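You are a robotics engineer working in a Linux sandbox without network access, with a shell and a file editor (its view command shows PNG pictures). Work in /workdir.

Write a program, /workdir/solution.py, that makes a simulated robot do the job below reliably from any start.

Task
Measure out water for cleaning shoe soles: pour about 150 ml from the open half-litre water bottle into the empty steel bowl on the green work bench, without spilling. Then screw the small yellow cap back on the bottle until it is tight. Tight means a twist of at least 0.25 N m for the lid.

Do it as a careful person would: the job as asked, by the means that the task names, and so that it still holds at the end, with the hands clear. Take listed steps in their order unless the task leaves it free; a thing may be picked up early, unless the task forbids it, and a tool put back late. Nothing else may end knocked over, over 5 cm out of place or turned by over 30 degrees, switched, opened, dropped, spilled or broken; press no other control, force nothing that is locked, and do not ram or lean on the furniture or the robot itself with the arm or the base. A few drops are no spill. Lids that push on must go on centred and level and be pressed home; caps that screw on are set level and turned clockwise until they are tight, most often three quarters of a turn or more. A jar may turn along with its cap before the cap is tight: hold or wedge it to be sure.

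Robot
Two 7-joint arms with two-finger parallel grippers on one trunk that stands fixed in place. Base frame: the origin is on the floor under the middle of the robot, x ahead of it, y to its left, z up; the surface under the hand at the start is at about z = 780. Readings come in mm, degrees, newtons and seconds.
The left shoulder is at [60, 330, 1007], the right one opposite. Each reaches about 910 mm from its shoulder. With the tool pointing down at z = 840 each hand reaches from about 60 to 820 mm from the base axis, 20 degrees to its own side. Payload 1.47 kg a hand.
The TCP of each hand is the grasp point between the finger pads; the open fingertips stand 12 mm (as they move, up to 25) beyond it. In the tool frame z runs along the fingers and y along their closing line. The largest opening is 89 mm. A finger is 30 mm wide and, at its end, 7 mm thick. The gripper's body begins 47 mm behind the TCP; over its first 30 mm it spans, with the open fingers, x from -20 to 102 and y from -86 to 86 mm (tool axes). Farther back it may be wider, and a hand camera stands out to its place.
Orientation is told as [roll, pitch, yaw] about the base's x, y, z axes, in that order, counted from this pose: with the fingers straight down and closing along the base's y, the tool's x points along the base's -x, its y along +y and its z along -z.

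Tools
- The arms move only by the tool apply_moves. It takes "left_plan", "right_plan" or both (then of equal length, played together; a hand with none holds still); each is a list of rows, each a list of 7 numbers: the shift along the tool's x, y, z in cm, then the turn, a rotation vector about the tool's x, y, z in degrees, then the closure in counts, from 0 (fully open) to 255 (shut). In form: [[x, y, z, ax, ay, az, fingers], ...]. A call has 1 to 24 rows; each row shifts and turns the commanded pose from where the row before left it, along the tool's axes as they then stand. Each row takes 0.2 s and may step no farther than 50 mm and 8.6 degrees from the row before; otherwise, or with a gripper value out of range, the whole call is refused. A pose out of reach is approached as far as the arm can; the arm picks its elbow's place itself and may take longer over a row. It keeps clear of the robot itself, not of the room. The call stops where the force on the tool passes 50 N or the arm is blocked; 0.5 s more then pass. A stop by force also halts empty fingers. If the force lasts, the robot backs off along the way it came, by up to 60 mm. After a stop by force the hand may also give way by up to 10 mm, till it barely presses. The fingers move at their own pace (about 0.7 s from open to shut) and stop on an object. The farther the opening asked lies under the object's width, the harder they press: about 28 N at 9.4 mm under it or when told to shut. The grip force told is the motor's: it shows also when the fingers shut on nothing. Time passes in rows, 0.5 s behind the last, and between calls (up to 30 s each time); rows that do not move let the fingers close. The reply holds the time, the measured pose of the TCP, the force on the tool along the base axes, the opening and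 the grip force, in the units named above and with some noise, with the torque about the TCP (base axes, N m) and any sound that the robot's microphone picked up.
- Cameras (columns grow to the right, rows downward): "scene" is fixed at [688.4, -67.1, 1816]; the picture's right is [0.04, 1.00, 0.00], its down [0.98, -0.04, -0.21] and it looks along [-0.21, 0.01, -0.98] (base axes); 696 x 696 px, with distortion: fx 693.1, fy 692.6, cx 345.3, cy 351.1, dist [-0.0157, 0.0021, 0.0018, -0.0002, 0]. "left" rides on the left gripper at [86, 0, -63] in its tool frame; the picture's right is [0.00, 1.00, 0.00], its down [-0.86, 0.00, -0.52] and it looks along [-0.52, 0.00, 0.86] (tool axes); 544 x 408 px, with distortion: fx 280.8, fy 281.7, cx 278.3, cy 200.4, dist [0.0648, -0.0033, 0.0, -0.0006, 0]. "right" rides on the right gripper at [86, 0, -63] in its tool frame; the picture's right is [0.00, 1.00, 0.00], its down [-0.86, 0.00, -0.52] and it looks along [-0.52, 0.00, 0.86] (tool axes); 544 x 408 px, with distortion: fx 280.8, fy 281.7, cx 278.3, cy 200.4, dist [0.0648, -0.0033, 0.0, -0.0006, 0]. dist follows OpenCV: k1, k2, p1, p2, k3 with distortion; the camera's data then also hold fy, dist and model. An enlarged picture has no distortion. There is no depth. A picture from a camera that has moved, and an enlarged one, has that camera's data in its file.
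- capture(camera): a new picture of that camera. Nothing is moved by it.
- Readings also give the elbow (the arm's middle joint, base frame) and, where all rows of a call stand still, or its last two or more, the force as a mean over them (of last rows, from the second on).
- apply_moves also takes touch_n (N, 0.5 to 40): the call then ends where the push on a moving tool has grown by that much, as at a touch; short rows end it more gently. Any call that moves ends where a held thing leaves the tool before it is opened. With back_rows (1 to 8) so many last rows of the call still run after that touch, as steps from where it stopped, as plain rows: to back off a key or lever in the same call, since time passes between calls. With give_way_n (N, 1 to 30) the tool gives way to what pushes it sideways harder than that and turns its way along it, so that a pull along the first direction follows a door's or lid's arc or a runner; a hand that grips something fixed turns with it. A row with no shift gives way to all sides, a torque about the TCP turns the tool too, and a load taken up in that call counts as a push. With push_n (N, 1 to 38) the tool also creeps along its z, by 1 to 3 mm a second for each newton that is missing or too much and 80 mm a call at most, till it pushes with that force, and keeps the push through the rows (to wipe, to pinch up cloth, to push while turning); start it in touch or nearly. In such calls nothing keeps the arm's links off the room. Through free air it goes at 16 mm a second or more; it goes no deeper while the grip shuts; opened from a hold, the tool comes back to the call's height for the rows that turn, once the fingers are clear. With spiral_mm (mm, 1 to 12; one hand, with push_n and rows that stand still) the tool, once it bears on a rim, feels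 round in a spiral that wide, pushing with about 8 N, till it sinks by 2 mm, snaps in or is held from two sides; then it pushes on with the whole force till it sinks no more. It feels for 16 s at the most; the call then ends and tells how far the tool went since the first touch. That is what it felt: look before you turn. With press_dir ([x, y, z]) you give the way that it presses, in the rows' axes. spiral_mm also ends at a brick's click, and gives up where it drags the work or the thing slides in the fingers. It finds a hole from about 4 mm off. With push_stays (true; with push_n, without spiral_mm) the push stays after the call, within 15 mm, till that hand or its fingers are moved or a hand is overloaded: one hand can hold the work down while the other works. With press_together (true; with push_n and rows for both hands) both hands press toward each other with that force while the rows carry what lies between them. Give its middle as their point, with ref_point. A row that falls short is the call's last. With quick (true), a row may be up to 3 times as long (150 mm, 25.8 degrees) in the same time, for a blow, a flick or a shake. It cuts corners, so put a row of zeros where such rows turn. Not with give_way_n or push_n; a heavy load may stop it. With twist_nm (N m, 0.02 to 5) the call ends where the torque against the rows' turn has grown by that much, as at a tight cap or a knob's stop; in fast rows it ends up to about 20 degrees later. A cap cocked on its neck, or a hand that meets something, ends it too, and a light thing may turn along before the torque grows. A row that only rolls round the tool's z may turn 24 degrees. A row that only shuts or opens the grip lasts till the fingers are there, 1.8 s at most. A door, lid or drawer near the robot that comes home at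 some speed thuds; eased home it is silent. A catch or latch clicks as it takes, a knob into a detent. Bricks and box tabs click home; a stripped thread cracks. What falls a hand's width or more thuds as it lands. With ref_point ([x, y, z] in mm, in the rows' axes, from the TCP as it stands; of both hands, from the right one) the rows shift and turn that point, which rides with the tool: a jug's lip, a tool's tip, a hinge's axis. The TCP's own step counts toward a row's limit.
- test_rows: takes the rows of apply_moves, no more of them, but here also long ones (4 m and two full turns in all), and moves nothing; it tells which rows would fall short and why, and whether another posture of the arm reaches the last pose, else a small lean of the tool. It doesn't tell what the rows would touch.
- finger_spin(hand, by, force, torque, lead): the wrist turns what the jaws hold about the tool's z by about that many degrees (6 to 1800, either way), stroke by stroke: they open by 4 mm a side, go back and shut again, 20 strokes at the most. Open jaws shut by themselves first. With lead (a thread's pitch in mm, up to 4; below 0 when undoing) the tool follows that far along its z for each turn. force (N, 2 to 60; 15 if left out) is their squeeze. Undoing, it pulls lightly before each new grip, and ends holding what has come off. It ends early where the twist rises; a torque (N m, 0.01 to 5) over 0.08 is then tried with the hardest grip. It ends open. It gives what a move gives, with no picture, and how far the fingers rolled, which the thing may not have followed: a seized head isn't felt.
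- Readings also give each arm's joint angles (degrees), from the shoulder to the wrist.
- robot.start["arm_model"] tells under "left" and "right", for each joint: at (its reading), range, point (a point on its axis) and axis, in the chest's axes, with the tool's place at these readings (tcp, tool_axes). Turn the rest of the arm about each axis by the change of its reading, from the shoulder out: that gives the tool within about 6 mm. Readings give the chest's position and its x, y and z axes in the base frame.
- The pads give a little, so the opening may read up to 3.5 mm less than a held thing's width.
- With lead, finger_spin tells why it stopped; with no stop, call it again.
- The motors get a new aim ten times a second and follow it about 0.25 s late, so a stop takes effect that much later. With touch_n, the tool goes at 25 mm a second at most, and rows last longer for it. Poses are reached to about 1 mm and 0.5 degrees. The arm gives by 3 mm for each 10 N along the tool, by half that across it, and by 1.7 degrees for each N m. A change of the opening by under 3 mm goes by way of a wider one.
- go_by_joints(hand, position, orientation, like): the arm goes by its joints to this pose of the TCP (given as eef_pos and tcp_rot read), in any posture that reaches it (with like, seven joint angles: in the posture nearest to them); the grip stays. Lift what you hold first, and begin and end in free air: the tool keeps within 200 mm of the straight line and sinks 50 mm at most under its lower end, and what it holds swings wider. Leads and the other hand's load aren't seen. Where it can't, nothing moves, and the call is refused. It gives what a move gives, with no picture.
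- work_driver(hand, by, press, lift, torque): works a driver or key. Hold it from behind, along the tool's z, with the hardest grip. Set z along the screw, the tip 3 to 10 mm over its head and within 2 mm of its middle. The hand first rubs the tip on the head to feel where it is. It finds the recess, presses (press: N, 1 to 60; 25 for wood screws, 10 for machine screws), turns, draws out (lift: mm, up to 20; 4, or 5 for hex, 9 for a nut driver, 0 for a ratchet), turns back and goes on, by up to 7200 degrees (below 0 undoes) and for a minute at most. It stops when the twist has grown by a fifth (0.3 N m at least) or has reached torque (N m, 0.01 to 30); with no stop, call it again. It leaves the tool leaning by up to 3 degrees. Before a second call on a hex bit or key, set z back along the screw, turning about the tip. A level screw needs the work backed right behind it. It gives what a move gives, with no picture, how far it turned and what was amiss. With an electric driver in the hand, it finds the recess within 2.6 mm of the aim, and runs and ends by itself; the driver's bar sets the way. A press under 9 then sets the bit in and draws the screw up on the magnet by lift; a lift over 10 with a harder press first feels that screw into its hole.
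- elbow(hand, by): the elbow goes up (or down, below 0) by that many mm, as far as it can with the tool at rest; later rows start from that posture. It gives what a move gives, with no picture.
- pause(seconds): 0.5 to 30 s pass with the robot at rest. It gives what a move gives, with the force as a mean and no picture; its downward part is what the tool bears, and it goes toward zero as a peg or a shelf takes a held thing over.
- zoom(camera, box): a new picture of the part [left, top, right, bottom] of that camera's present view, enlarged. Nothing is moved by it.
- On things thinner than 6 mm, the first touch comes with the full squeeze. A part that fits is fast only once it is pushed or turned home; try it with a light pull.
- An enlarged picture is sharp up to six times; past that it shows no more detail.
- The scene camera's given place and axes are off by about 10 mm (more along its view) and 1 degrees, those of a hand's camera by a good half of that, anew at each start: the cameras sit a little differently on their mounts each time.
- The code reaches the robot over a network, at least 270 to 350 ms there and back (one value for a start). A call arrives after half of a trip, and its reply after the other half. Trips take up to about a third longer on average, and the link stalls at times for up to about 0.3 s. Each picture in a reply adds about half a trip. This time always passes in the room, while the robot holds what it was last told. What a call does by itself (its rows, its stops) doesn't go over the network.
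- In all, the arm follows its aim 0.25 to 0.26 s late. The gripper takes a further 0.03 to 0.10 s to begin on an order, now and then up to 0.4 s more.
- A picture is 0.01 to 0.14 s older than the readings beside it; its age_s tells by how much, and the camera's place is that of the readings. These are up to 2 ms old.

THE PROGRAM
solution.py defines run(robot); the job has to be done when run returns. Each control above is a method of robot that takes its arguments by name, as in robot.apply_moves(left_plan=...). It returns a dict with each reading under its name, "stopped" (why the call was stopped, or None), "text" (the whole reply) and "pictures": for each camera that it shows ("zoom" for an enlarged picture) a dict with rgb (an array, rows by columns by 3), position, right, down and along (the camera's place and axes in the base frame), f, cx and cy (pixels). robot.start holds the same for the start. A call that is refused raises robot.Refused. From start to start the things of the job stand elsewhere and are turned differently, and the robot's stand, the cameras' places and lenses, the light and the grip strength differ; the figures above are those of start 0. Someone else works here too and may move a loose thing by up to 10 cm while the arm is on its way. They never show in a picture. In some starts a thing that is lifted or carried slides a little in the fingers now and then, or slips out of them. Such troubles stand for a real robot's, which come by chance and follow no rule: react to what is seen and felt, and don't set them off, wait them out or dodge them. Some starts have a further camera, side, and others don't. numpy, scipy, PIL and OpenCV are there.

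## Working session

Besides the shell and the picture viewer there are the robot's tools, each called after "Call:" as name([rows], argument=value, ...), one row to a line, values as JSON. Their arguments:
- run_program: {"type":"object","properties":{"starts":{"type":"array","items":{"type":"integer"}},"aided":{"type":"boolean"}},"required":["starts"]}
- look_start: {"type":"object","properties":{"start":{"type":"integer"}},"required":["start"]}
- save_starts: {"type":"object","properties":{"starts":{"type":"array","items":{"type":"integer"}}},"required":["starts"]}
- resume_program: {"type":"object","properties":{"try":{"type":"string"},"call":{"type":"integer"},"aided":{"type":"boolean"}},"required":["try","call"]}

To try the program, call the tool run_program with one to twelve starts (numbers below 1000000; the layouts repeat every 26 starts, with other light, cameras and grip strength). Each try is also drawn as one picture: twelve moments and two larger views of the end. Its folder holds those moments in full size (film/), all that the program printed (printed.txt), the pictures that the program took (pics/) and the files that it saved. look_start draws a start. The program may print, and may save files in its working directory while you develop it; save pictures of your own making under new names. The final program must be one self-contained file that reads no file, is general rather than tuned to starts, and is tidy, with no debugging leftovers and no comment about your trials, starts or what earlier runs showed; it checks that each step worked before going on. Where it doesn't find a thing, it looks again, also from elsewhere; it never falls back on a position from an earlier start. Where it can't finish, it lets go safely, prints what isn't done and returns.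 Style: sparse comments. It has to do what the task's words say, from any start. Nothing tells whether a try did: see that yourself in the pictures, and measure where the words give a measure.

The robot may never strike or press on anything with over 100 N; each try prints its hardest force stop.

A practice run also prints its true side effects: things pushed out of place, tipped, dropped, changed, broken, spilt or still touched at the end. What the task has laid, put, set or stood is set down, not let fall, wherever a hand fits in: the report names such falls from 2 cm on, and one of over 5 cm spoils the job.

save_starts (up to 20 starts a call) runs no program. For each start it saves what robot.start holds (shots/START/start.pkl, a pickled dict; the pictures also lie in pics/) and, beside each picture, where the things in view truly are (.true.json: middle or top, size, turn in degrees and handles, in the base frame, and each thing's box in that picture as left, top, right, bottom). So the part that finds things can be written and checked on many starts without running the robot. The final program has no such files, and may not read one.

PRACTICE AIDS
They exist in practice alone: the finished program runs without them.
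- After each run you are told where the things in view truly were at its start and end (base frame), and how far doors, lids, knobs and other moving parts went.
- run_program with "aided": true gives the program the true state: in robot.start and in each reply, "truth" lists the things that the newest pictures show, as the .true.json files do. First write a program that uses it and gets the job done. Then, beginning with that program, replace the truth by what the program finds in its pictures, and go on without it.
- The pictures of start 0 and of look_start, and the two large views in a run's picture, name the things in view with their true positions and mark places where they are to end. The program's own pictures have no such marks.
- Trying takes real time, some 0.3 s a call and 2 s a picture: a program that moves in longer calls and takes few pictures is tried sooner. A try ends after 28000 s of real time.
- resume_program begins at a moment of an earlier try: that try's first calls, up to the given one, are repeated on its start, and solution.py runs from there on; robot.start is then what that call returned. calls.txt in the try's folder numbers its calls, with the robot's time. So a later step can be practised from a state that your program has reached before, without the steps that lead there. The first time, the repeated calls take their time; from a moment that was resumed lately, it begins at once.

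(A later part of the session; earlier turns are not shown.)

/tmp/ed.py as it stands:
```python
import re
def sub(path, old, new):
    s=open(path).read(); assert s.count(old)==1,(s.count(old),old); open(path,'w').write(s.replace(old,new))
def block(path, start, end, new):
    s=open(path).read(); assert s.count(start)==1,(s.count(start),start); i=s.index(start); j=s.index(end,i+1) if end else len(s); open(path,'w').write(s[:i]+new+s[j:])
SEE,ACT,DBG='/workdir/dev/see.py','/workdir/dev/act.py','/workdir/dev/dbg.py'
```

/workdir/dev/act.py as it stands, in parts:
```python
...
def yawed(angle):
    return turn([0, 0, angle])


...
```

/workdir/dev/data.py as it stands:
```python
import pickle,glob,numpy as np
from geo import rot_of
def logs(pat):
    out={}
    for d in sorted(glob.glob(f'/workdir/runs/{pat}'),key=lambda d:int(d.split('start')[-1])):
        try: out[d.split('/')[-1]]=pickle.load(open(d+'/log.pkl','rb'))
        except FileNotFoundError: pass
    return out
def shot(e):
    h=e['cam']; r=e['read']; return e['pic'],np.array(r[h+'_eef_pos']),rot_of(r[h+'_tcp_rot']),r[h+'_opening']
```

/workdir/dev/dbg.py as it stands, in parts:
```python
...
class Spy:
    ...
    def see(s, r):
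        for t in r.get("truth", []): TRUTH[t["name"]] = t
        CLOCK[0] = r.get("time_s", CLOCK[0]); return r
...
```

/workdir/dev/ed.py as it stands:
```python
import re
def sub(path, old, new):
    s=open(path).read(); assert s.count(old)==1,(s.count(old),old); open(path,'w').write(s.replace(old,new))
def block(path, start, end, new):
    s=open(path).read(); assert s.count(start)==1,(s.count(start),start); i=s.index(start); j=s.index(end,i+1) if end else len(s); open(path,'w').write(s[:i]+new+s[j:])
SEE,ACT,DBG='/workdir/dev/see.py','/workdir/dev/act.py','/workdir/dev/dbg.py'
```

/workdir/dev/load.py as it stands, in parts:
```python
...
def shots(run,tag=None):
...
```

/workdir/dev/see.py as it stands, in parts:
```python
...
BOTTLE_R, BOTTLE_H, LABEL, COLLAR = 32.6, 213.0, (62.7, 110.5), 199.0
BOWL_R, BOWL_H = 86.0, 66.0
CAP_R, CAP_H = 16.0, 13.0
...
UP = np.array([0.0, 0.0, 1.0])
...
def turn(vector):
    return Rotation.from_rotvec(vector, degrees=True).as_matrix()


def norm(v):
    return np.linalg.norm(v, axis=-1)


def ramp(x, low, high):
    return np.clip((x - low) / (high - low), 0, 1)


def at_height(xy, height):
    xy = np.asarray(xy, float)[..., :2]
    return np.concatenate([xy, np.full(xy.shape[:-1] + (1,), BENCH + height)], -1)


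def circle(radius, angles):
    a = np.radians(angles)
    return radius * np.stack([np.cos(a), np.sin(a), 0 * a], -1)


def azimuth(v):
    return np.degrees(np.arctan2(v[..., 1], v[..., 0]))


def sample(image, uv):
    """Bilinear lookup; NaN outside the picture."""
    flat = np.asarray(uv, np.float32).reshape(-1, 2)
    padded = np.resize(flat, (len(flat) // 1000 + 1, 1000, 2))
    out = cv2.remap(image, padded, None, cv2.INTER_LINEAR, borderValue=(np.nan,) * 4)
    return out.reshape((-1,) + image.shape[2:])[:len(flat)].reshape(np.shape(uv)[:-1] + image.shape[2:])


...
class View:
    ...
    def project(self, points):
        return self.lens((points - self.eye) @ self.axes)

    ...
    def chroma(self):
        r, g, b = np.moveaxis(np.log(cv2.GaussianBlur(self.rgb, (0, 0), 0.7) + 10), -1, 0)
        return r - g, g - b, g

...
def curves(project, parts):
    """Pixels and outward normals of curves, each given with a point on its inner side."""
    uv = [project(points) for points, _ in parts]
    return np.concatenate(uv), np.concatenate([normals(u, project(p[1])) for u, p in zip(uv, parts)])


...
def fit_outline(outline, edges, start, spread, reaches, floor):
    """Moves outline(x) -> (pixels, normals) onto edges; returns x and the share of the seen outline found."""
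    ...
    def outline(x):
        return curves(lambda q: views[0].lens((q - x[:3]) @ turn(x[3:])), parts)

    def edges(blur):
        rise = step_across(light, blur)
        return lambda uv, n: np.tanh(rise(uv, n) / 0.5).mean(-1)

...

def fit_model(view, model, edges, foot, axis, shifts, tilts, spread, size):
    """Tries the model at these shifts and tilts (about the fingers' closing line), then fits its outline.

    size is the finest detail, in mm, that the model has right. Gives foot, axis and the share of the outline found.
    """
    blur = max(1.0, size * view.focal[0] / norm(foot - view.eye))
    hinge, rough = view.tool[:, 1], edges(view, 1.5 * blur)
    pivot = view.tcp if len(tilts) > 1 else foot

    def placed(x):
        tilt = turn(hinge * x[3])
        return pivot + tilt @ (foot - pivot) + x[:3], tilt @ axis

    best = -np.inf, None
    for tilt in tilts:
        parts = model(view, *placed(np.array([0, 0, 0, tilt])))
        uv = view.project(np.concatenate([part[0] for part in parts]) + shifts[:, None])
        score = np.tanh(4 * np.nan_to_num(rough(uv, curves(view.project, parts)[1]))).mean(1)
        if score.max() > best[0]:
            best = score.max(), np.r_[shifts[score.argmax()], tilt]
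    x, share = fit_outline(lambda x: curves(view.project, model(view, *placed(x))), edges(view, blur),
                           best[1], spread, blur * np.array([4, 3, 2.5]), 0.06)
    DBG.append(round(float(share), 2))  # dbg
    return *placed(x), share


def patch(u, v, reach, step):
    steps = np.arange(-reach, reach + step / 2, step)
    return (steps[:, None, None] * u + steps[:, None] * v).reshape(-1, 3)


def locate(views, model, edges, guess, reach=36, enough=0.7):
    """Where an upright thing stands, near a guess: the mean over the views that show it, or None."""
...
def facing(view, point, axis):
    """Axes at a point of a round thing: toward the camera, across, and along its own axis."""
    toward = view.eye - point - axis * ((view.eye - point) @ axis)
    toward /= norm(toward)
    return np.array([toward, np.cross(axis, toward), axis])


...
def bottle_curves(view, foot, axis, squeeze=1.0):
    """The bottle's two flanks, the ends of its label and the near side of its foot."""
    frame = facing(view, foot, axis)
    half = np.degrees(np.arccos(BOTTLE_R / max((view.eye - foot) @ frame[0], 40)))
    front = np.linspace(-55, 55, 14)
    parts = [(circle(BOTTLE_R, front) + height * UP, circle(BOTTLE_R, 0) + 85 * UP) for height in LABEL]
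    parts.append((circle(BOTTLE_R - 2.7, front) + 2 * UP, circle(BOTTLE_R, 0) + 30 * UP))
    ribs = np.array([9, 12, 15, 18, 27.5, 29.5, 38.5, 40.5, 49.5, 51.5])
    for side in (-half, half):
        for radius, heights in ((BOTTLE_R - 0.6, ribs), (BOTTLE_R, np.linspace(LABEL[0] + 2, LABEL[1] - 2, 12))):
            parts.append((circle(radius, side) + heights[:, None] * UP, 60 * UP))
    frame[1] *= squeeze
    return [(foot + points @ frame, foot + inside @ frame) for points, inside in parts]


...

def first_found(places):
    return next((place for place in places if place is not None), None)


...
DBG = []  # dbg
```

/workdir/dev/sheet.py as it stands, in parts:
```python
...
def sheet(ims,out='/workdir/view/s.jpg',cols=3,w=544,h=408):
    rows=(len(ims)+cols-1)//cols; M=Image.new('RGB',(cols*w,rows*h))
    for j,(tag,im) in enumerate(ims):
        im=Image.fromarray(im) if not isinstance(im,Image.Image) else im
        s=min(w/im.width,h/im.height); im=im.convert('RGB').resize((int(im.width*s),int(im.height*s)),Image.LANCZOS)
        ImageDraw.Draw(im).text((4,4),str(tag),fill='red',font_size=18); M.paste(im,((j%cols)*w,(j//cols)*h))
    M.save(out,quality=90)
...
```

```bash
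cd /workdir; cat > dev/t_held.py <<'E'
import sys; sys.path.insert(0,'/workdir/dev')
from load import *
import time
np.set_printoptions(precision=1)
E=[]
for e in shots(sys.argv[1],'see_bottle'):
    v=e['v']; v.clear[:]=1; t0=time.time()
    t=e['truth']['water bottle']; ax=v.tool@np.array([-np.cos(np.radians(25)),0,-np.sin(np.radians(25))]); fw=np.cross(v.tool[:,1],ax); fw*=np.sign(fw@v.tool[:,2])
    sh=(np.arange(-36,10,1.5)[:,None,None]*ax+np.arange(-9,22,1.5)[:,None]*fw).reshape(-1,3)
    foot,axis,s=fit_model(v,gripped_bottle_curves,label_edges,v.tcp-97*ax,ax,np.concatenate([sh+d*v.tool[:,1] for d in(-.7,0,.7)]),np.arange(-33,34,3),(3,3,3,3),.55)
    c=foot+106.5*axis; er=(c-t['centre'])@np.array([ax,fw]).T; tl=np.degrees(np.arccos(min(1,axis[2])))
    E.append([*er,tl-t['tilt'],s,time.time()-t0])
    if np.linalg.norm(er)>3.5 or abs(tl-t['tilt'])>3 or s<.58: print(e['run'],e['t'],'err',er,'in hand',(c-v.tcp)@np.array([ax,fw]).T,'tilt',round(tl,1),t['tilt'],round(s,2))
E=np.array(E); print(len(E),np.sqrt((E**2).mean(0)))
E
python3 dev/t_held.py '01[0-6]_*'
```

```text
010_start18 32.2 err [0.3 0.8] in hand [7.8 3.6] tilt 1.8 0 0.51
010_start18 112.5 err [-0.3 -0.7] in hand [7.5 2.5] tilt 2.7 4 0.58
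011_start41 62.5 err [-1.5  1.5] in hand [6.6 9.4] tilt 3.0 0 0.61
011_start42 66.5 err [-0.7  0.6] in hand [8.2 4.4] tilt 0.5 1 0.57
011_start42 77.3 err [-0.6  1.1] in hand [7.8 4.6] tilt 2.7 0 0.58
011_start43 79.9 err [-1.  -0.4] in hand [7.8 3.9] tilt 1.4 0 0.57
011_start44 84.2 err [-0.9  1.9] in hand [7.5 5.5] tilt 3.1 0 0.49
011_start44 88.6 err [-1.3  1.3] in hand [7.3 5.5] tilt 3.4 0 0.49
011_start44 97.7 err [-1.5  4.4] in hand [5.1 9.7] tilt 5.0 0 0.49
011_start44 113.3 err [-2.1 -0.1] in hand [6.8 4.3] tilt 2.8 0 0.49
011_start44 120.4 err [ 0.1 -4.7] in hand [-20.5   0.6] tilt 10.7 11 0.74
011_start44 159.4 err [-1.7 -2.1] in hand [8.  1.4] tilt 0.8 2 0.45
011_start44 163.6 err [-1.7 -1.4] in hand [8.1 1.8] tilt 0.8 2 0.48
011_start44 167.7 err [-1.4 -3.5] in hand [8.6 0.3] tilt 0.1 2 0.53
011_start46 64.4 err [-0.8  0.3] in hand [8.1 3.5] tilt 0.4 2 0.51
011_start46 77.4 err [-1.4 -0.2] in hand [7.  3.7] tilt 2.0 0 0.53
012_start47 30.8 err [-0.5 -4.2] in hand [ 5.1 -2.5] tilt 5.6 5 0.76
012_start47 34.2 err [-1.3 -4.3] in hand [ 5.1 -2.4] tilt 0.0 0 0.83
012_start47 72.1 err [-0.7 -3.6] in hand [ 2.9 -3.7] tilt 3.8 3 0.78
012_start47 74.2 err [-0.3 -4.1] in hand [ 2.9 -3.8] tilt 0.1 0 0.78
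012_start47 77.5 err [-0.3 -4.6] in hand [ 2.9 -3.8] tilt 0.1 0 0.78
012_start47 80.9 err [-0.4 -3.6] in hand [ 2.8 -3.4] tilt 0.1 1 0.81
012_start47 119.2 err [11.7 -3. ] in hand [1.9 1.8] tilt 0.0 0 0.52
012_start47 160.8 err [-0.8 -3.8] in hand [ 7.5 -1.3] tilt 70.4 70 0.78
012_start47 168.8 err [-0.9 -3.6] in hand [ 7.7 -1.1] tilt 0.6 1 0.76
012_start49 79.7 err [-1.4 -1.4] in hand [ 2.7 -1. ] tilt 1.3 1 0.57
012_start49 90.2 err [-1.5 -1.9] in hand [ 2.8 -1.2] tilt 0.7 1 0.57
013_start52 44.1 err [4.4 1.8] in hand [12.   5.9] tilt 0.7 1 0.49
013_start52 53.6 err [ 4.8 -3. ] in hand [11.7  3.7] tilt 0.4 0 0.57
015_start52 37.0 err [3.9 1.7] in hand [11.9  5.5] tilt 1.6 0 0.46
015_start52 41.9 err [3.7 1.5] in hand [11.7  5.4] tilt 1.5 0 0.5
015_start52 44.9 err [ 4.3 -0.4] in hand [10.8  3. ] tilt 0.5 1 0.44
015_start52 54.7 err [4.3 1.6] in hand [11.3  9.2] tilt 2.7 0 0.48
016_start52 51.5 err [24.6 -0.6] in hand [15.5  2.1] tilt 0.8 0 0.55
016_start52 66.1 err [-0.7 -0.9] in hand [-0.8 11. ] tilt 0.8 4 0.68
016_start57 42.7 err [-1.  -3.4] in hand [ 7.4 -0.4] tilt 0.0 1 0.76
016_start57 46.4 err [-1.4 -3.4] in hand [ 6.7 -0.8] tilt 0.3 1 0.79
016_start57 50.0 err [-0.7 -4.1] in hand [ 6.8 -0.8] tilt 0.3 1 0.72
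016_start57 92.3 err [-0.6 -3.8] in hand [ 7.1 -0.2] tilt 1.0 0 0.78
016_start57 96.5 err [-0.9 -4. ] in hand [ 7.  -0.3] tilt 0.3 1 0.78
016_start58 38.8 err [27.9 -0.3] in hand [13.6  0.4] tilt 2.1 0 0.52
016_start58 43.0 err [28.7 -1.1] in hand [14.6 -0.2] tilt 0.7 2 0.58
016_start58 47.0 err [28.1  0.2] in hand [16.6  0.9] tilt 1.3 1 0.63
016_start58 55.0 err [28.5 -0.1] in hand [16.7  0.9] tilt 0.6 0 0.62
016_start59 27.0 err [-1.1 -3.5] in hand [ 7.6 -1. ] tilt 0.0 0 0.75
016_start59 117.3 err [-1.2 -4. ] in hand [ 7.5 -0.8] tilt 0.1 0 0.8
016_start61 31.7 err [-0.7 -4.6] in hand [ 7.8 -1.3] tilt 0.2 0 0.82
016_start61 35.7 err [-0.4 -3.9] in hand [ 7.7 -0.9] tilt 0.3 0 0.82
016_start61 46.9 err [-0.5 -4.4] in hand [ 7.7 -0.8] tilt 0.4 0 0.79
016_start61 49.5 err [ 0.1 -4.6] in hand [ 7.8 -1. ] tilt 0.1 0 0.79
016_start61 86.8 err [-0.2 -4. ] in hand [8.9 0.7] tilt 0.0 0 0.7
016_start61 90.8 err [-0.7 -4. ] in hand [8.9 0.6] tilt 0.0 0 0.8
016_start61 94.8 err [-0.9 -4.3] in hand [9.  0.3] tilt 0.0 0 0.72
016_start61 98.9 err [-1.2  2.4] in hand [7.9 6.2] tilt 3.6 0 0.56
016_start63 31.2 err [4.2 1.1] in hand [9.6 2.5] tilt 0.0 1 0.67
016_start63 41.2 err [4.6 1.2] in hand [9.6 2.5] tilt 0.5 1 0.71
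245 [4.2 2.3 1.1 0.7 0.6]
```

```bash
cd /workdir; cat > /tmp/a.py <<'E'
import sys; sys.path.insert(0,'/workdir/dev')
from load import *; from sheet import sheet
out=[]
for run,t in (('016_start58',43),('012_start47',119.2),('011_start44',97.7),('016_start61',35.7)):
    S=shots(run,'see_bottle close_in'); i=min(range(len(S)),key=lambda i:abs(S[i]['t']-t))
    j=max(k for k in range(i) if S[k]['tag']=='close_in')
    out+=[S[j],S[i]]
sheet([(f"{e['run']} {e['tag']} {e['t']:.0f}",e['v'].rgb.clip(0,255).astype(np.uint8)) for e in out],cols=4,w=408,h=306)
E
python3 /tmp/a.py
```

```text
(no output)
```

View /workdir/view/s.jpg

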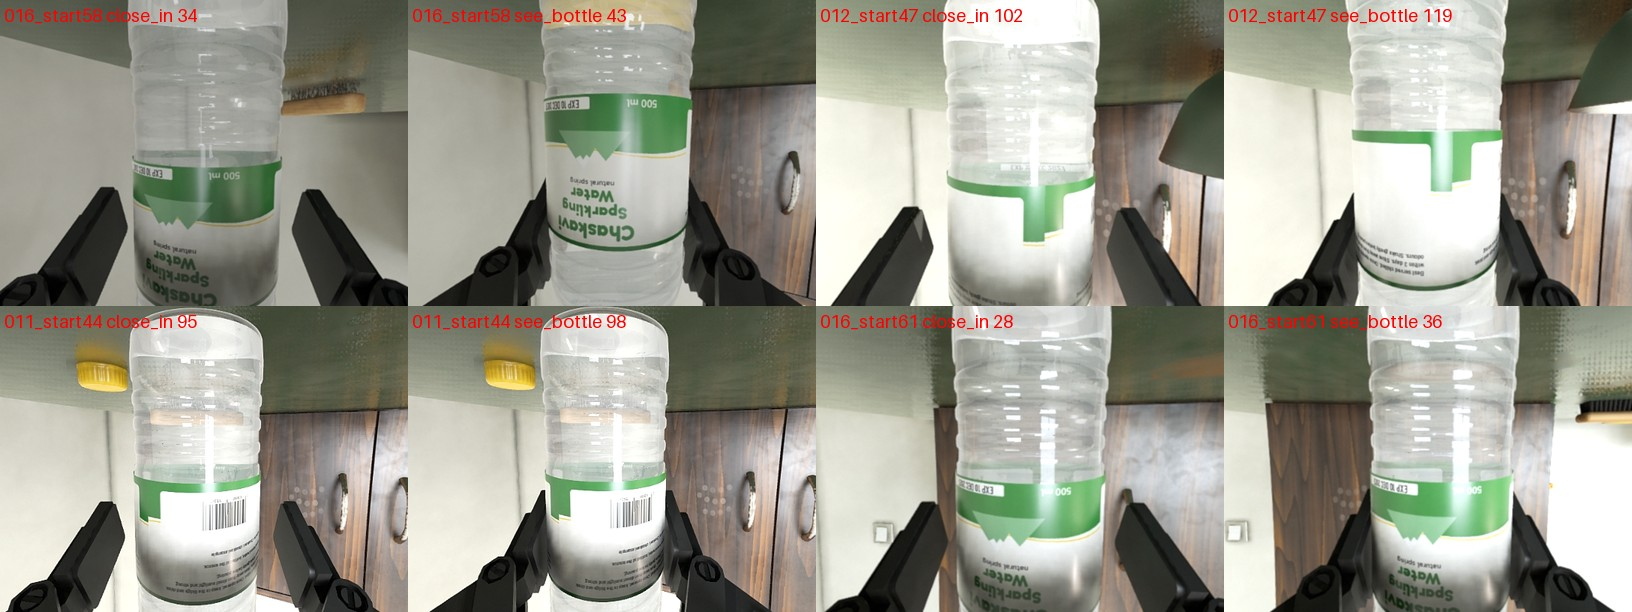

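```bash
cd /workdir; cat > dev/t_label.py <<'E'
import sys; sys.path.insert(0,'/workdir/dev')
from load import *
from scipy.optimize import least_squares
import time
np.set_printoptions(precision=1)

class Label:
    def __init__(self, view, foot, axes):
        angles, heights = np.meshgrid(np.arange(-50, 51, 3.0) + 180, np.arange(LABEL[0] - 3, LABEL[1] + 2, 1.2))
        points = circle(BOTTLE_R, angles) + (heights - 97)[..., None] * UP
        uv = view.project(foot + (points + 97 * UP) @ axes.T)
        shown = np.isfinite(sample(view.clear, uv + [0, 6]))
        self.points = points[shown]
        self.prints = {blur: sample(self.ink(view, blur), uv[shown]) for blur in BL}

    @staticmethod
    def ink(view, blur):
        warm, _, light = view.chroma()
        soft = lambda im, s: cv2.GaussianBlur(im, (0, 0), s)
        return np.dstack([soft(ramp(warm, -0.12, -0.4).astype(np.float32), blur), W * (soft(light, blur) - soft(light, 3 * blur))])

    def follow(self, view, middle, axes):
        squeezed = self.points * [SQ, (view.opening + 1) / (2 * BOTTLE_R), 1]
        def placed(x):
            return middle + x[..., :3] @ axes.T, axes @ turn(x[3:])
        def match(ink, blur, seen):
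            a = self.prints[blur][::step]; ok = np.isfinite(seen)
            ...
        ink = self.ink(view, BL[0]); a = self.prints[BL[0]][::5]
        shifts = np.stack(np.meshgrid(np.arange(-9, 22, 3), 0, np.arange(-40, 13, 2.0)), -1).reshape(-1, 3)
        best = -9, None
        for tilt in np.arange(-36, 37, 6):
            seen = sample(ink, view.project(middle + (squeezed[::5] @ turn([0, tilt, 0]).T + shifts[:, None]) @ axes.T))
            score = -(np.where(np.isfinite(seen), seen - a, 0.25) ** 2).mean((1, 2))
            if score.max() > best[0]: best = score.max(), np.r_[shifts[score.argmax()], 0, tilt, 0]
        x = best[1]
        for blur in BL:
            ink, a = self.ink(view, blur), self.prints[blur]
            def misfit(x):
                seen = sample(ink, view.project(middle + (squeezed @ turn(x[3:]).T + x[:3]) @ axes.T))
                return np.r_[np.nan_to_num(seen - a).ravel(), PR * x]
            for _ in range(5):
                r = misfit(x); J = np.stack([(misfit(x + d) - misfit(x - d)) / .4 for d in .2 * np.eye(6)], 1)
                w = 1 / (1 + (r / .15) ** 2); w[-6:] = 1
                x = x - np.linalg.solve(J.T * w @ J, J.T * w @ r)
        seen = sample(ink, view.project(middle + (squeezed @ turn(x[3:]).T + x[:3]) @ axes.T)); ok = np.isfinite(seen[:, 0])
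        return middle + axes @ x[:3], axes @ turn(x[3:]), np.corrcoef((seen[ok] - seen[ok].mean(0)).ravel(), (a[ok] - a[ok].mean(0)).ravel())[0, 1], x
BL=(6,3,1.5); W=float(sys.argv[2]); SQ=float(sys.argv[3]); PR=np.array([.003,.03,.003,.3,.003,.003])
E=[]
for d in sorted(glob.glob('/workdir/runs/'+sys.argv[1])):
  lab=None
  for e in shots(d.split('/')[-1],'see_bottle close_in'):
    v=e['v']; v.clear[:]=1; t=e['truth']['water bottle']
    rel=np.array([[0,0,1],[0,1,0],[-1,0,0]]) 
    ax=v.tool@np.array([-np.cos(np.radians(25)),0,-np.sin(np.radians(25))]); fw=np.cross(v.tool[:,1],ax); fw*=np.sign(fw@v.tool[:,2]); A=np.array([fw,np.cross(ax,fw),ax]).T
    if e['tag']=='close_in':
        lab=None
        if np.linalg.norm(v.tcp[:2]-t['centre'][:2])<12:
            s=locate([v],bottle_curves,any_edges,np.array(t['centre'][:2]),12,.55)
            if s is not None: lab=Label(v,at_height(s,0),yawed(azimuth(fw)) if 0 else turn([0,0,azimuth(fw)]))
        continue
    if lab is None: continue
    t0=time.time(); m,R,s,x=lab.follow(v,v.tcp,A); c=m+9.5*R[:,2]
    er=(c-t['centre'])@np.array([ax,fw]).T; tl=np.degrees(np.arccos(min(1,R[2,2])))
    E.append([*er,tl-t['tilt'],s,time.time()-t0])
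    if np.linalg.norm(er)>3.5 or abs(tl-t['tilt'])>2.5 or s<.75: print(e['run'],e['t'],'err',er,'x',x,'tilt',round(tl,1),t['tilt'],round(s,2))
E=np.array(E); print(len(E),E.mean(0).round(2).tolist(),E.std(0).round(2).tolist(),E[:,3].min())
E
python3 dev/t_label.py '01[0-6]_*' 1 1 | tail -40
```

```text
012_start48 35.9 err [ 4. -2.] x [ 1.8 -2.5  4.2  1.3 -5.8 -3.2] tilt 6.6 0 0.97
012_start48 73.6 err [ 4.4 -1.2] x [ 2.1 -2.3  4.6  1.1 -6.  -2.9] tilt 7.0 1 0.97
012_start48 75.6 err [ 3.6 -1.7] x [ 2.1 -2.3  4.4  1.1 -5.8 -3. ] tilt 5.6 0 0.96
012_start48 92.0 err [ 3.9 -1.2] x [ 2.3 -2.2  4.5  1.  -5.8 -2.8] tilt 7.5 2 0.97
012_start48 94.0 err [ 3.7 -1.2] x [ 2.2 -2.2  4.4  1.  -5.6 -2.9] tilt 5.4 0 0.96
012_start48 110.2 err [ 4.3 -1.1] x [ 2.3 -2.2  4.7  1.1 -5.9 -3.1] tilt 7.1 1 0.97
012_start48 112.2 err [ 4.4 -1.4] x [ 2.3 -2.2  4.4  1.1 -5.5 -3. ] tilt 5.2 0 0.96
012_start48 206.8 err [ 3.7 -1.6] x [ 2.3 -2.   4.5  0.9 -5.6 -3. ] tilt 6.5 1 0.97
012_start49 54.4 err [-1.2 -3.6] x [ -3.3  -3.3  -6.    1.3  -3.6 -14.1] tilt 3.3 3 0.93
012_start49 57.5 err [-0.5 -3.9] x [ -3.4  -3.5  -6.1   1.4  -3.3 -14.6] tilt 0.7 1 0.93
012_start49 65.2 err [-1.  -3.9] x [ -3.2  -2.8  -6.1   1.2  -3.3 -12.9] tilt 0.9 1 0.94
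012_start49 69.1 err [-0.7 -3.9] x [ -3.3  -3.3  -6.1   1.4  -3.2 -14. ] tilt 0.7 1 0.93
012_start49 72.1 err [-0.4 -3.9] x [ -3.3  -3.4  -6.    1.4  -3.4 -14.4] tilt 0.8 1 0.93
012_start49 75.9 err [-0.7 -4.1] x [ -3.1  -2.8  -6.1   1.1  -3.3 -13. ] tilt 0.6 1 0.94
012_start49 79.7 err [-0.7 -4.1] x [ -3.2  -2.8  -6.1   1.1  -3.3 -12.9] tilt 0.6 1 0.94
012_start49 83.5 err [-0.5 -4.3] x [ -3.3  -3.5  -6.    1.4  -3.4 -14.6] tilt 1.3 1 0.93
012_start49 86.5 err [-0.7 -4.3] x [ -3.2  -3.4  -5.9   1.4  -3.5 -14.7] tilt 1.4 1 0.93
012_start49 90.2 err [-0.9 -4.4] x [ -3.1  -2.9  -6.1   1.1  -3.4 -13.1] tilt 1.0 1 0.94
012_start49 94.0 err [-0.6 -4.1] x [ -3.1  -2.8  -6.1   1.1  -3.3 -12.9] tilt 0.5 1 0.94
012_start49 97.9 err [-0.7 -3.7] x [ -3.3  -3.4  -6.    1.4  -3.4 -14.3] tilt 0.8 1 0.93
012_start49 100.9 err [-0.7 -3.8] x [ -3.3  -3.4  -6.1   1.4  -3.3 -14.3] tilt 0.7 1 0.93
012_start49 104.9 err [-0.6 -3.5] x [ -3.1  -2.8  -6.1   1.1  -3.3 -13. ] tilt 1.1 1 0.94
012_start49 108.7 err [-0.6 -3.8] x [ -3.1  -2.8  -6.1   1.1  -3.3 -13. ] tilt 1.1 1 0.94
012_start49 112.5 err [-0.9 -4. ] x [ -3.2  -3.3  -6.1   1.4  -3.3 -14.1] tilt 0.7 1 0.93
016_start52 51.5 err [ 3.3 -6.8] x [ -3.4  -0.9 -15.3  -1.   -4.6  -4.9] tilt 5.1 0 0.86
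016_start52 56.0 err [-1.9  5.7] x [ 20.   -0.3 -12.6   1.  -21.9  -8.5] tilt 24.6 31 0.9
016_start52 61.2 err [  0.4 -12.5] x [  5.    0.5  -7.8  -1.5 -33.2  -2.5] tilt 8.4 5 0.82
016_start52 66.1 err [  0.2 -12.3] x [  4.9   0.4  -7.8  -1.5 -33.4  -2.6] tilt 7.4 4 0.82
016_start52 74.2 err [-1.7  4.7] x [ 20.7  -0.5 -10.8   1.1 -23.6 -11. ] tilt 3.2 3 0.91
016_start53 110.5 err [-5.5 10.7] x [ 11.3   3.2 -25.7   0.2  11.1   3.5] tilt 10.3 1 0.87
016_start53 113.8 err [-4.9 11.4] x [ 11.5   3.  -25.6   0.2  10.7   3.3] tilt 9.2 1 0.86
016_start55 37.0 err [2.6 0.1] x [ 3.1 -2.1  1.1  1.2 -2.5 -2.9] tilt 3.2 0 0.84
016_start55 43.6 err [2.5 0.3] x [ 3.2 -2.3  0.9  1.2 -2.2 -3.1] tilt 3.0 0 0.84
016_start58 38.8 err [-0.9  0.1] x [  0.4   1.1 -24.7   0.5   2.4  -1.9] tilt 2.5 0 0.9
016_start58 55.0 err [-2.   0.8] x [  0.9   1.4 -23.3   0.    5.5   1.4] tilt 3.3 0 0.87
016_start61 40.0 err [-1.8 -1. ] x [ 1.3 -1.  -3.3  0.9  2.8 -1.8] tilt 3.2 0 0.96
016_start61 46.9 err [-2.1 -1.9] x [ 1.2 -1.  -3.4  0.9  2.8 -1.8] tilt 3.3 0 0.96
016_start61 49.5 err [-1.4 -1.7] x [ 1.4 -1.2 -3.2  1.2  2.7 -2.4] tilt 2.9 0 0.92
016_start61 98.9 err [-1.6 -1.2] x [ 2.2  0.1 -2.   0.2  2.5 -0. ] tilt 2.7 0 0.88
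245 [-0.03, -1.56, 1.01, 0.94, 0.14] [1.57, 2.53, 1.93, 0.05, 0.01] 0.7172727012254133
```

```bash
cd /workdir; for sq in 0.97 1.03 1.06; do python3 dev/t_label.py '01[0-6]_*' 1 $sq | tail -1; done; python3 dev/t_label.py '01[0-6]_*' 2.5 1.03 | tail -1
```

```text
245 [-0.22, -2.3, 1.0, 0.94, 0.14] [1.52, 2.75, 2.03, 0.06, 0.01] 0.7198740499207842
245 [0.21, -1.03, 1.26, 0.94, 0.14] [1.61, 2.76, 1.89, 0.06, 0.01] 0.7363766382157426
245 [0.41, -0.17, 1.44, 0.94, 0.14] [1.74, 2.85, 2.03, 0.06, 0.01] 0.7203718562737058
245 [0.72, -0.65, 3.57, 0.86, 0.14] [4.55, 4.46, 4.26, 0.15, 0.01] -0.07109396893369033
```

```bash
cd /workdir; cat > dev/t_label.py <<'E'
import sys; sys.path.insert(0,'/workdir/dev')
from load import *
import time
np.set_printoptions(precision=1)

class Label:
    def __init__(self, view, middle, axes):
        angles, heights = np.meshgrid(np.arange(130, 231, 5.0), np.arange(LABEL[0] - 4, LABEL[1] + 2, 2.0))
        points = circle(BOTTLE_R, angles) + (heights - 97)[..., None] * UP
        ink = sample(self.ink_in(view), view.project(middle + points @ axes.T))
        shown = np.isfinite(ink[..., 0])
        self.points, self.ink = points[shown] * [1, 0.94, 1], ink[shown]

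    @staticmethod
    def ink_in(view):
        warm, _, light = view.chroma()
        fine, coarse = (cv2.GaussianBlur(light, (0, 0), blur) for blur in (BL, 3 * BL))
        return np.dstack([cv2.GaussianBlur(ramp(warm, -0.12, -0.4), (0, 0), BL), W * (fine - coarse)])

    def follow(self, view, middle, axes):
        ink = self.ink_in(view)
        shifts = np.stack(np.meshgrid(np.arange(-9, 25, 3), 0, np.arange(-40, 13, 2.0)), -1).reshape(-1, 3)
        best = np.inf, None
        for tilt in np.arange(-36, 37, 6):
          for spin in SP:
            turned = axes @ turn([0, tilt, 0]) @ turn([0, 0, spin])
            seen = sample(ink, view.project(middle + self.points @ turned.T + (shifts @ axes.T)[:, None]))
            misfit = np.nanmean((seen - self.ink) ** 2, (1, 2)) + .01 * np.isnan(seen).mean((1, 2))
            if misfit.min() < best[0]: best = misfit.min(), middle + axes @ shifts[misfit.argmin()], turned, np.r_[shifts[misfit.argmin()], tilt, spin]
        return best
BL=float(sys.argv[3]); W=float(sys.argv[2]); SP=eval(sys.argv[4])
E=[]
for d in sorted(glob.glob('/workdir/runs/'+sys.argv[1])):
  lab=None
  for e in shots(d.split('/')[-1],'see_bottle close_in'):
    v=e['v']; v.clear[:]=1; t=e['truth']['water bottle']
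    ax=v.tool@np.array([-np.cos(np.radians(25)),0,-np.sin(np.radians(25))]); fw=np.cross(v.tool[:,1],ax); fw*=np.sign(fw@v.tool[:,2]); A=np.array([fw,np.cross(ax,fw),ax]).T
    if e['tag']=='close_in':
        lab=None
        if np.linalg.norm(v.tcp[:2]-t['centre'][:2])<12:
            s=locate([v],bottle_curves,any_edges,np.array(t['centre'][:2]),12,.55)
            if s is not None: lab=Label(v,at_height(s,97),turn([0,0,azimuth(fw)]))
        continue
    if lab is None: continue
    t0=time.time(); mis,m,R,x=lab.follow(v,v.tcp,A); c0=m+9.5*R[:,2]
    sh=(np.arange(-4.5,4.6,1.5)[:,None,None]*ax+np.arange(-12,12.1,1.5)[:,None]*fw).reshape(-1,3)
    foot,axis,s=fit_model(v,gripped_bottle_curves,label_edges,m-97*R[:,2],R[:,2],np.concatenate([sh+d*v.tool[:,1] for d in(-.7,0,.7)]),np.arange(-12,13,3),(3,3,3,3),.55)
    c=foot+106.5*axis
    er=(c-t['centre'])@np.array([ax,fw]).T; tl=np.degrees(np.arccos(min(1,axis[2]))); e0=(c0-t['centre'])@np.array([ax,fw]).T
    E.append([*e0,*er,tl-t['tilt'],s,mis*100,time.time()-t0])
    if abs(er[0])>3 or abs(er[1])>5 or abs(tl-t['tilt'])>3 or s<.5 or mis>.03: print(e['run'],e['t'],'e0',e0,'err',er,'x',x,'tilt',round(tl,1),t['tilt'],round(s,2),round(mis,3))
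E=np.array(E); print(len(E),E.mean(0).round(2).tolist(),E.std(0).round(2).tolist(),abs(E).max(0).round(2).tolist())
E
python3 dev/t_label.py '01[0-6]_*' 0.7 5 '[0]' | tail -40
```

```text
011_start42 66.5 e0 [6.6 1.3] err [2.3 4.1] x [ 6.  0.  6. -6.  0.] tilt 3.8 1 0.42 0.009
011_start44 84.2 e0 [ 1.  -0.6] err [-1.2  4.2] x [3. 0. 0. 0. 0.] tilt 4.2 0 0.51 0.003
011_start44 97.7 e0 [ 0.9 -2.3] err [-1.6  4.5] x [ 3.  0. -2.  0.  0.] tilt 5.2 0 0.45 0.003
011_start44 120.4 e0 [-10.1   5.8] err [-1.3 -2.7] x [  9.   0. -40.  12.   0.] tilt 6.6 11 0.6 0.007
011_start44 159.4 e0 [-0.3 -0.6] err [-1.8 -2. ] x [3. 0. 0. 0. 0.] tilt 1.0 2 0.48 0.004
012_start47 143.4 e0 [-11.1  -2.5] err [-8.2 -1.2] x [ -3.   0. -12.  12.   0.] tilt 70.9 71 0.47 0.011
012_start47 160.8 e0 [-11.   -3.5] err [-8.1 -2.2] x [ -3.   0. -12.  12.   0.] tilt 70.6 70 0.46 0.011
012_start47 178.0 e0 [-11.3  -2.7] err [-8.4 -1.4] x [ -3.   0. -12.  12.   0.] tilt 70.7 70 0.46 0.011
012_start49 39.3 e0 [-4.8 -1.3] err [-2.6  3.6] x [ 0.  0. -6.  6.  0.] tilt 3.9 1 0.47 0.008
012_start49 42.3 e0 [-4.5 -1.9] err [-2.3  2.9] x [ 0.  0. -6.  6.  0.] tilt 3.8 1 0.46 0.008
013_start52 53.6 e0 [ 0.6 -3.7] err [ 4.8 -2.8] x [ 3.  0. -2.  0.  0.] tilt 0.3 0 0.58 0.003
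016_start52 61.2 e0 [-2.7  8.8] err [-0.5 -1.3] x [ 24.   0. -12. -18.   0.] tilt 2.0 5 0.59 0.015
016_start52 66.1 e0 [-2.9  9.1] err [-0.8 -0.6] x [ 24.   0. -12. -18.   0.] tilt 0.7 4 0.62 0.015
016_start63 31.2 e0 [4.  0.7] err [4.1 1. ] x [ 3.  0.  0. -6.  0.] tilt 0.0 1 0.59 0.017
016_start63 41.2 e0 [4.5 0.7] err [4.6 1.1] x [ 3.  0.  0. -6.  0.] tilt 0.4 1 0.6 0.017
016_start63 44.0 e0 [-0.   1.7] err [3.7 0.4] x [ 3.  0. -4.  0.  0.] tilt 0.0 1 0.57 0.012
245 [-0.66, -1.23, -0.69, -1.75, 0.05, 0.73, 0.72, 0.23] [3.15, 3.2, 1.21, 1.63, 1.12, 0.11, 0.41, 0.03] [11.31, 11.81, 8.43, 4.75, 5.16, 0.97, 2.43, 0.28]/workdir/dev/t_label.py:28: RuntimeWarning: Mean of empty slice
  misfit = np.nanmean((seen - self.ink) ** 2, (1, 2)) + .01 * np.isnan(seen).mean((1, 2))
```

```bash
cd /workdir; cp dev/see.py dev/see_v2.py; cp dev/act.py dev/act_v2.py; cat > /tmp/e.py <<'E'
import sys; sys.path.insert(0,'/workdir/dev')
from ed import *
block(SEE,'def fit_model(','def patch(','''def fit_model(view, model, edges, foot, axis, shifts, tilts, spread, size, likeness=None):
    """Tries the model at these shifts and tilts (about the fingers' closing line), then fits its outline.

    size is the finest detail, in mm, that the model has right. Gives foot, axis and the share of the outline found.
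    """
    blur = max(1.0, size * view.focal[0] / norm(foot - view.eye))
    hinge, rough = view.tool[:, 1], edges(view, 1.5 * blur)
    pivot = view.tcp if len(tilts) > 1 else foot

    def placed(x):
        tilt = turn(hinge * x[3])
        return pivot + tilt @ (foot - pivot) + x[:3], tilt @ axis

    best = -np.inf, None
    for tilt in tilts:
        pose = placed(np.array([0, 0, 0, tilt]))
        parts = model(view, *pose)
        uv = view.project(np.concatenate([part[0] for part in parts]) + shifts[:, None])
        score = np.tanh(4 * np.nan_to_num(rough(uv, curves(view.project, parts)[1]))).mean(1)
        if likeness:
            score += likeness(pose[0] + shifts, pose[1])
        if score.max() > best[0]:
            best = score.max(), np.r_[shifts[score.argmax()], tilt]
    x, share = fit_outline(lambda x: curves(view.project, model(view, *placed(x))), edges(view, blur),
                           best[1], spread, blur * np.array([4, 3, 2.5]), 0.06)
    DBG.append(round(float(share), 2))  # dbg
    return *placed(x), share


''')
sub(SEE,'def first_found(','''class Label:
    """The print on the bottle as a hand's camera sees it before gripping; it tells later how far the bottle has slid."""

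    def __init__(self, view, foot):
        angles, heights = np.meshgrid(np.arange(-48, 49, 8.0), np.arange(LABEL[0] - 4, LABEL[1] + 2, 3.0))
        points = circle(BOTTLE_R, angles) + heights[..., None] * UP
        ink = sample(self.ink_in(view), view.project(foot + points @ facing(view, foot, UP)))
        shown = np.isfinite(ink[..., 0])
        self.points, self.ink = points[shown] * [1, SQUEEZE, 1], ink[shown]

    @staticmethod
    def ink_in(view):
        warm, _, light = view.chroma()
        green, fine, coarse = (cv2.GaussianBlur(image, (0, 0), blur)
                               for image, blur in ((ramp(warm, -0.12, -0.4), 5), (light, 5), (light, 15)))
        return np.dstack([green, 0.7 * (fine - coarse)])

    def likeness(self, view):
        """Gives a function for how well the print agrees with the view, for feet and an axis."""
        ink = self.ink_in(view)

        def score(feet, axis):
            seen = sample(ink, view.project(feet[:, None] + self.points @ facing(view, feet.mean(0), axis)))
            return -LAM * np.nan_to_num((seen - self.ink) ** 2, nan=0.02).mean((1, 2))
        return score


def first_found(''')
sub(SEE,'BOWL_R, BOWL_H = 86.0, 66.0','SQUEEZE = 0.94  # of the bottle between the fingers\nLAM=10\nBOWL_R, BOWL_H = 86.0, 66.0')
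E
python3 /tmp/e.py; cat > dev/t_label.py <<'E'
import sys; sys.path.insert(0,'/workdir/dev')
from load import *
import time
np.set_printoptions(precision=1)
see.LAM=float(sys.argv[2])
E=[]
for d in sorted(glob.glob('/workdir/runs/'+sys.argv[1])):
  lab=None
  for e in shots(d.split('/')[-1],'see_bottle close_in'):
    v=e['v']; v.clear[:]=1; t=e['truth']['water bottle']
    ax=v.tool@np.array([-np.cos(np.radians(25)),0,-np.sin(np.radians(25))]); fw=np.cross(v.tool[:,1],ax); fw*=np.sign(fw@v.tool[:,2]); A=np.array([fw,np.cross(ax,fw),ax]).T
    if e['tag']=='close_in':
        lab=None
        if np.linalg.norm(v.tcp[:2]-t['centre'][:2])<12:
            s=locate([v],bottle_curves,any_edges,np.array(t['centre'][:2]),12,.55)
            if s is not None: lab=Label(v,at_height(s,0))
        continue
    if lab is None: continue
    t0=time.time()
    sh=(np.arange(-40,12,2)[:,None,None]*ax+np.arange(-9,25,1.5)[:,None]*fw).reshape(-1,3)
    foot,axis,s=fit_model(v,gripped_bottle_curves,label_edges,v.tcp-97*ax,ax,np.concatenate([sh+d*v.tool[:,1] for d in(-.7,0,.7)]),np.arange(-36,37,4),(3,3,3,3),.55,lab.likeness(v))
    c=foot+106.5*axis; mis=-lab.likeness(v)(foot[None],axis)[0]/see.LAM
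    er=(c-t['centre'])@np.array([ax,fw]).T; tl=np.degrees(np.arccos(min(1,axis[2])))
    E.append([*er,tl-t['tilt'],s,mis*100,time.time()-t0])
    if abs(er[0])>3 or abs(er[1])>5 or abs(tl-t['tilt'])>3 or s<.45 or mis>.03: print(e['run'],e['t'],'err',er,'tilt',round(tl,1),t['tilt'],round(s,2),round(mis,3))
E=np.array(E); print(len(E),E.mean(0).round(2).tolist(),E.std(0).round(2).tolist(),abs(E).max(0).round(2).tolist())
E
(python3 dev/t_label.py '01[0-6]_*' 8 | tail -30 > /tmp/o1) & python3 dev/t_label.py '01[0-6]_*' 20 | tail -30; wait; cat /tmp/o1
```

```text
016_start52 61.2 err [-0.6 -0.6] tilt 1.5 5 0.69 0.016
016_start52 66.1 err [-0.8 -0.4] tilt 0.4 4 0.68 0.016
016_start61 94.8 err [-2.1  0.8] tilt 3.1 0 0.55 0.01
016_start61 98.9 err [-1.3  2.3] tilt 3.7 0 0.59 0.014
245 [-0.63, -2.03, 0.01, 0.74, 0.76, 0.95] [0.51, 1.33, 0.98, 0.09, 0.46, 0.06] [2.11, 4.76, 3.67, 0.95, 2.48, 1.11]
016_start52 61.2 err [-0.6 -0.6] tilt 1.5 5 0.69 0.016
016_start52 66.1 err [-0.8 -0.4] tilt 0.4 4 0.68 0.016
016_start61 94.8 err [-2.1  0.8] tilt 3.1 0 0.55 0.01
016_start61 98.9 err [-1.3  2.4] tilt 3.7 0 0.59 0.014
245 [-0.65, -1.97, 0.02, 0.74, 0.76, 0.95] [0.51, 1.4, 1.01, 0.09, 0.46, 0.06] [2.11, 4.76, 3.72, 0.95, 2.48, 1.12]
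```

```bash
cd /workdir; cat > /tmp/e.py <<'E'
import sys; sys.path.insert(0,'/workdir/dev')
from ed import *
sub(SEE,'    frame[1] *= squeeze\n','    frame[:2] *= [[1 / squeeze], [squeeze]]\n')
E
python3 /tmp/e.py; python3 dev/t_label.py '01[0-6]_*' 12 | tail -30
```

```text
011_start44 120.4 err [-0.9 -1.4] tilt 6.9 11 0.69 0.009
011_start44 144.9 err [-0.4 -0.3] tilt 3.0 6 0.74 0.012
016_start52 61.2 err [0.4 2.8] tilt 0.3 5 0.61 0.025
016_start61 98.9 err [-1.9  3.3] tilt 3.8 0 0.56 0.017
245 [-0.88, -1.38, 0.05, 0.73, 0.78, 0.89] [0.56, 1.26, 0.98, 0.09, 0.47, 0.07] [2.2, 4.54, 4.74, 0.98, 2.48, 1.07]
```

```bash
cd /workdir; python3 - <<'E'
import sys; sys.path.insert(0,'/workdir/dev')
from ed import *
sub(SEE,'    frame[:2] *= [[1 / squeeze], [squeeze]]\n','    frame[1] *= squeeze\n')
sub(SEE,'\nLAM=10','')
sub(SEE,'-LAM * np','-12 * np')
E
sed -i 's/see.LAM=float(sys.argv\[2\])//; s/see.LAM/12/' dev/t_label.py
awk '$1>=40 && $1<=57' runs/016_start52/trace.txt | cut -c1-120; echo; awk '$1>=100 && $1<=125' runs/016_start53/trace.txt | cut -c1-120; echo;  awk '$1>=34 && $1<=44' runs/016_start58/trace.txt | cut -c1-120
```

```text
40 apply l L [ 712 -130  879] [ 0.3  0.2 -0.2] 88.9 R [ 570 -240 1300] [-0.5  1.1  0.4] 88.6 
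40      [('bottle', [715.0, -131.0, 886.0], 0), ('lid', [420.0, -180.0, 786.0], 0)]
42 apply l L [ 712 -130  880] [-0.4  1.4 -0.3] 60.4 R [ 570 -240 1300] [0.1 0.5 0. ] 88.6 
42      [('bottle', [715.0, -132.0, 887.0], 0), ('lid', [420.0, -180.0, 786.0], 0)]
42      [('bottle', [715.0, -132.0, 887.0], 0), ('lid', [420.0, -180.0, 786.0], 0)]
42      [('bottle', [715.0, -132.0, 887.0], 0), ('lid', [420.0, -180.0, 786.0], 0)]
42      [('bottle', [715.0, -132.0, 887.0], 0), ('lid', [420.0, -180.0, 786.0], 0)]
42      [('bottle', [715.0, -132.0, 887.0], 0), ('lid', [420.0, -180.0, 786.0], 0)]
42      [('bottle', [715.0, -132.0, 887.0], 0), ('lid', [420.0, -180.0, 786.0], 0)]
42      [('bottle', [715.0, -132.0, 887.0], 0), ('lid', [420.0, -180.0, 786.0], 0)]
42      [('bottle', [715.0, -132.0, 887.0], 0), ('lid', [420.0, -180.0, 786.0], 0)]
42      [('bottle', [715.0, -132.0, 887.0], 0), ('lid', [420.0, -180.0, 786.0], 0)]
42      [('bottle', [715.0, -132.0, 887.0], 0), ('lid', [420.0, -180.0, 786.0], 0)]
42      [('bottle', [715.0, -132.0, 887.0], 0), ('lid', [420.0, -180.0, 786.0], 0)]
42      [('bottle', [715.0, -132.0, 887.0], 0), ('lid', [420.0, -180.0, 786.0], 0)]
42      [('bottle', [715.0, -132.0, 887.0], 0), ('lid', [420.0, -180.0, 786.0], 0)]
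42      [('bottle', [715.0, -132.0, 887.0], 0), ('lid', [420.0, -180.0, 786.0], 0)]
42      [('bottle', [715.0, -132.0, 887.0], 0), ('lid', [420.0, -180.0, 786.0], 0)]
42      [('bottle', [715.0, -132.0, 887.0], 0), ('lid', [420.0, -180.0, 786.0], 0)]
42      [('bottle', [715.0, -132.0, 887.0], 0), ('lid', [420.0, -180.0, 786.0], 0)]
42      [('bottle', [715.0, -132.0, 887.0], 0), ('lid', [420.0, -180.0, 786.0], 0)]
42      [('bottle', [715.0, -132.0, 887.0], 0), ('lid', [420.0, -180.0, 786.0], 0)]
42      [('bottle', [715.0, -132.0, 887.0], 0), ('lid', [420.0, -180.0, 786.0], 0)]
52 apply l L [ 712 -130  895] [0.2 0.9 3.3] 60.4 R [ 570 -240 1300] [-0.7 -0.5 -0.2] 88.6 
52      [('bottle', [714.0, -131.0, 886.0], 0), ('lid', [420.0, -180.0, 786.0], 0)]
56 apply l L [526 -46 886] [ 2.  -2.4  3.5] 59.1 R [ 570 -240 1300] [ 0.5 -0.8  0.4] 88.6 
56      [('bottle', [537.0, -44.0, 884.0], 31), ('lid', [420.0, -180.0, 786.0], 0)]

100 apply l L [761  80 878] [ 0.5 -0.5  0. ] 88.9 R [ 501 -399 1130] [-0.1  0.1 -0.3] 31.1 
102 apply l L [761  80 879] [-1.3 -0.7  0.2] 60.3 R [ 501 -399 1130] [ 0.5 -0.7 -0.8] 31.1 
103 apply l L [761  80 891] [ 0.5  0.  -4.2] 60.3 R [ 501 -399 1130] [-0.5 -0.6  0.7] 31.1 
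103      [('bottle', [763.0, 79.0, 899.0], 0), ('lid', [500.0, -399.0, 1114.0], 0)]
106 apply l L [693 -33 898] [-0.4  2.8  4.8] 59.2 R [ 501 -399 1130] [ 0.4  0.1 -0.5] 31.1 
108 apply l L [694 -35 898] [-1.9  5.9 10.4] 59.2 R [ 500 -399 1130] [ 1.1  0.3 -1.2] 31.1 
109 go_by  L [694 -36 898] [-1.3  4.7 10.7] 59.2 R [ 500 -400 1130] [ 0.4  1.3 -0.4] 31.1 
110 apply l L [695 -36 898] [-3.1  7.  16.3] 59.2 R [ 500 -400 1130] [-0.1 -0.4  0.1] 31.1 
110      [('bottle', [697.0, -36.0, 887.0], 1), ('lid', [499.0, -400.0, 1114.0], 0)]
113 apply l L [690 -39 898] [0.1 1.4 0.1] 58.9 R [ 500 -400 1130] [-0.1 -0.4 -1. ] 31.1 
114 apply l L [694 -35 909] [ 0.5  0.7 -4.9] 58.9 R [ 500 -400 1130] [ 0.9  0.  -0.3] 31.1 
114      [('bottle', [697.0, -36.0, 899.0], 1), ('lid', [500.0, -400.0, 1114.0], 0)]
116 apply l L [696 -36 908] [-0.2 -0.5 -4.5] 58.9 R [ 500 -400 1130] [ 0.5 -0.1 -0.2] 31.1 
120 apply l L [696 -36 898] [-0.8 -0.1 -4. ] 58.9 R [ 500 -400 1130] [ 0.3  0.1 -0.9] 31.1 
121 apply l L [696 -37 898] [-0.5  1.   0.3] 88.5 R [ 500 -400 1130] [-0.1 -0.5  0.3] 31.1 
124 apply l L [563  11 958] [0.7 1.1 0.2] 88.5 R [ 500 -400 1130] [ 0.   0.7 -0.2] 31.1 

34 apply l L [ 625 -309  878] [-0.6 -0.8  0.4] 88.9 R [ 569 -241 1300] [-0.3 -0.1  0.3] 88.7 
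34      [('bottle', [626.0, -310.0, 886.0], 0), ('lid', [670.0, -180.0, 786.0], 0)]
36 apply l L [ 625 -309  878] [-1.1  0.1 -0.5] 59.8 R [ 569 -241 1300] [ 0.6  0.1 -0.2] 88.7 
36      [('bottle', [626.0, -310.0, 887.0], 0), ('lid', [670.0, -180.0, 786.0], 0)]
39 apply l L [ 625 -308  903] [ 0.6  0.  -3.5] 59.0 R [ 569 -240 1300] [-0.8 -0.6  0.2] 88.7 
39      [('bottle', [626.0, -309.0, 889.0], 0), ('lid', [670.0, -180.0, 786.0], 0)]
43 apply l L [ 624 -155  901] [-0.7 -1.8  2.6] 59.0 R [ 569 -240 1300] [-0.3 -0.4 -0.9] 88.7 
43      [('bottle', [625.0, -155.0, 887.0], 2), ('lid', [675.0, -176.0, 786.0], 0)]
```

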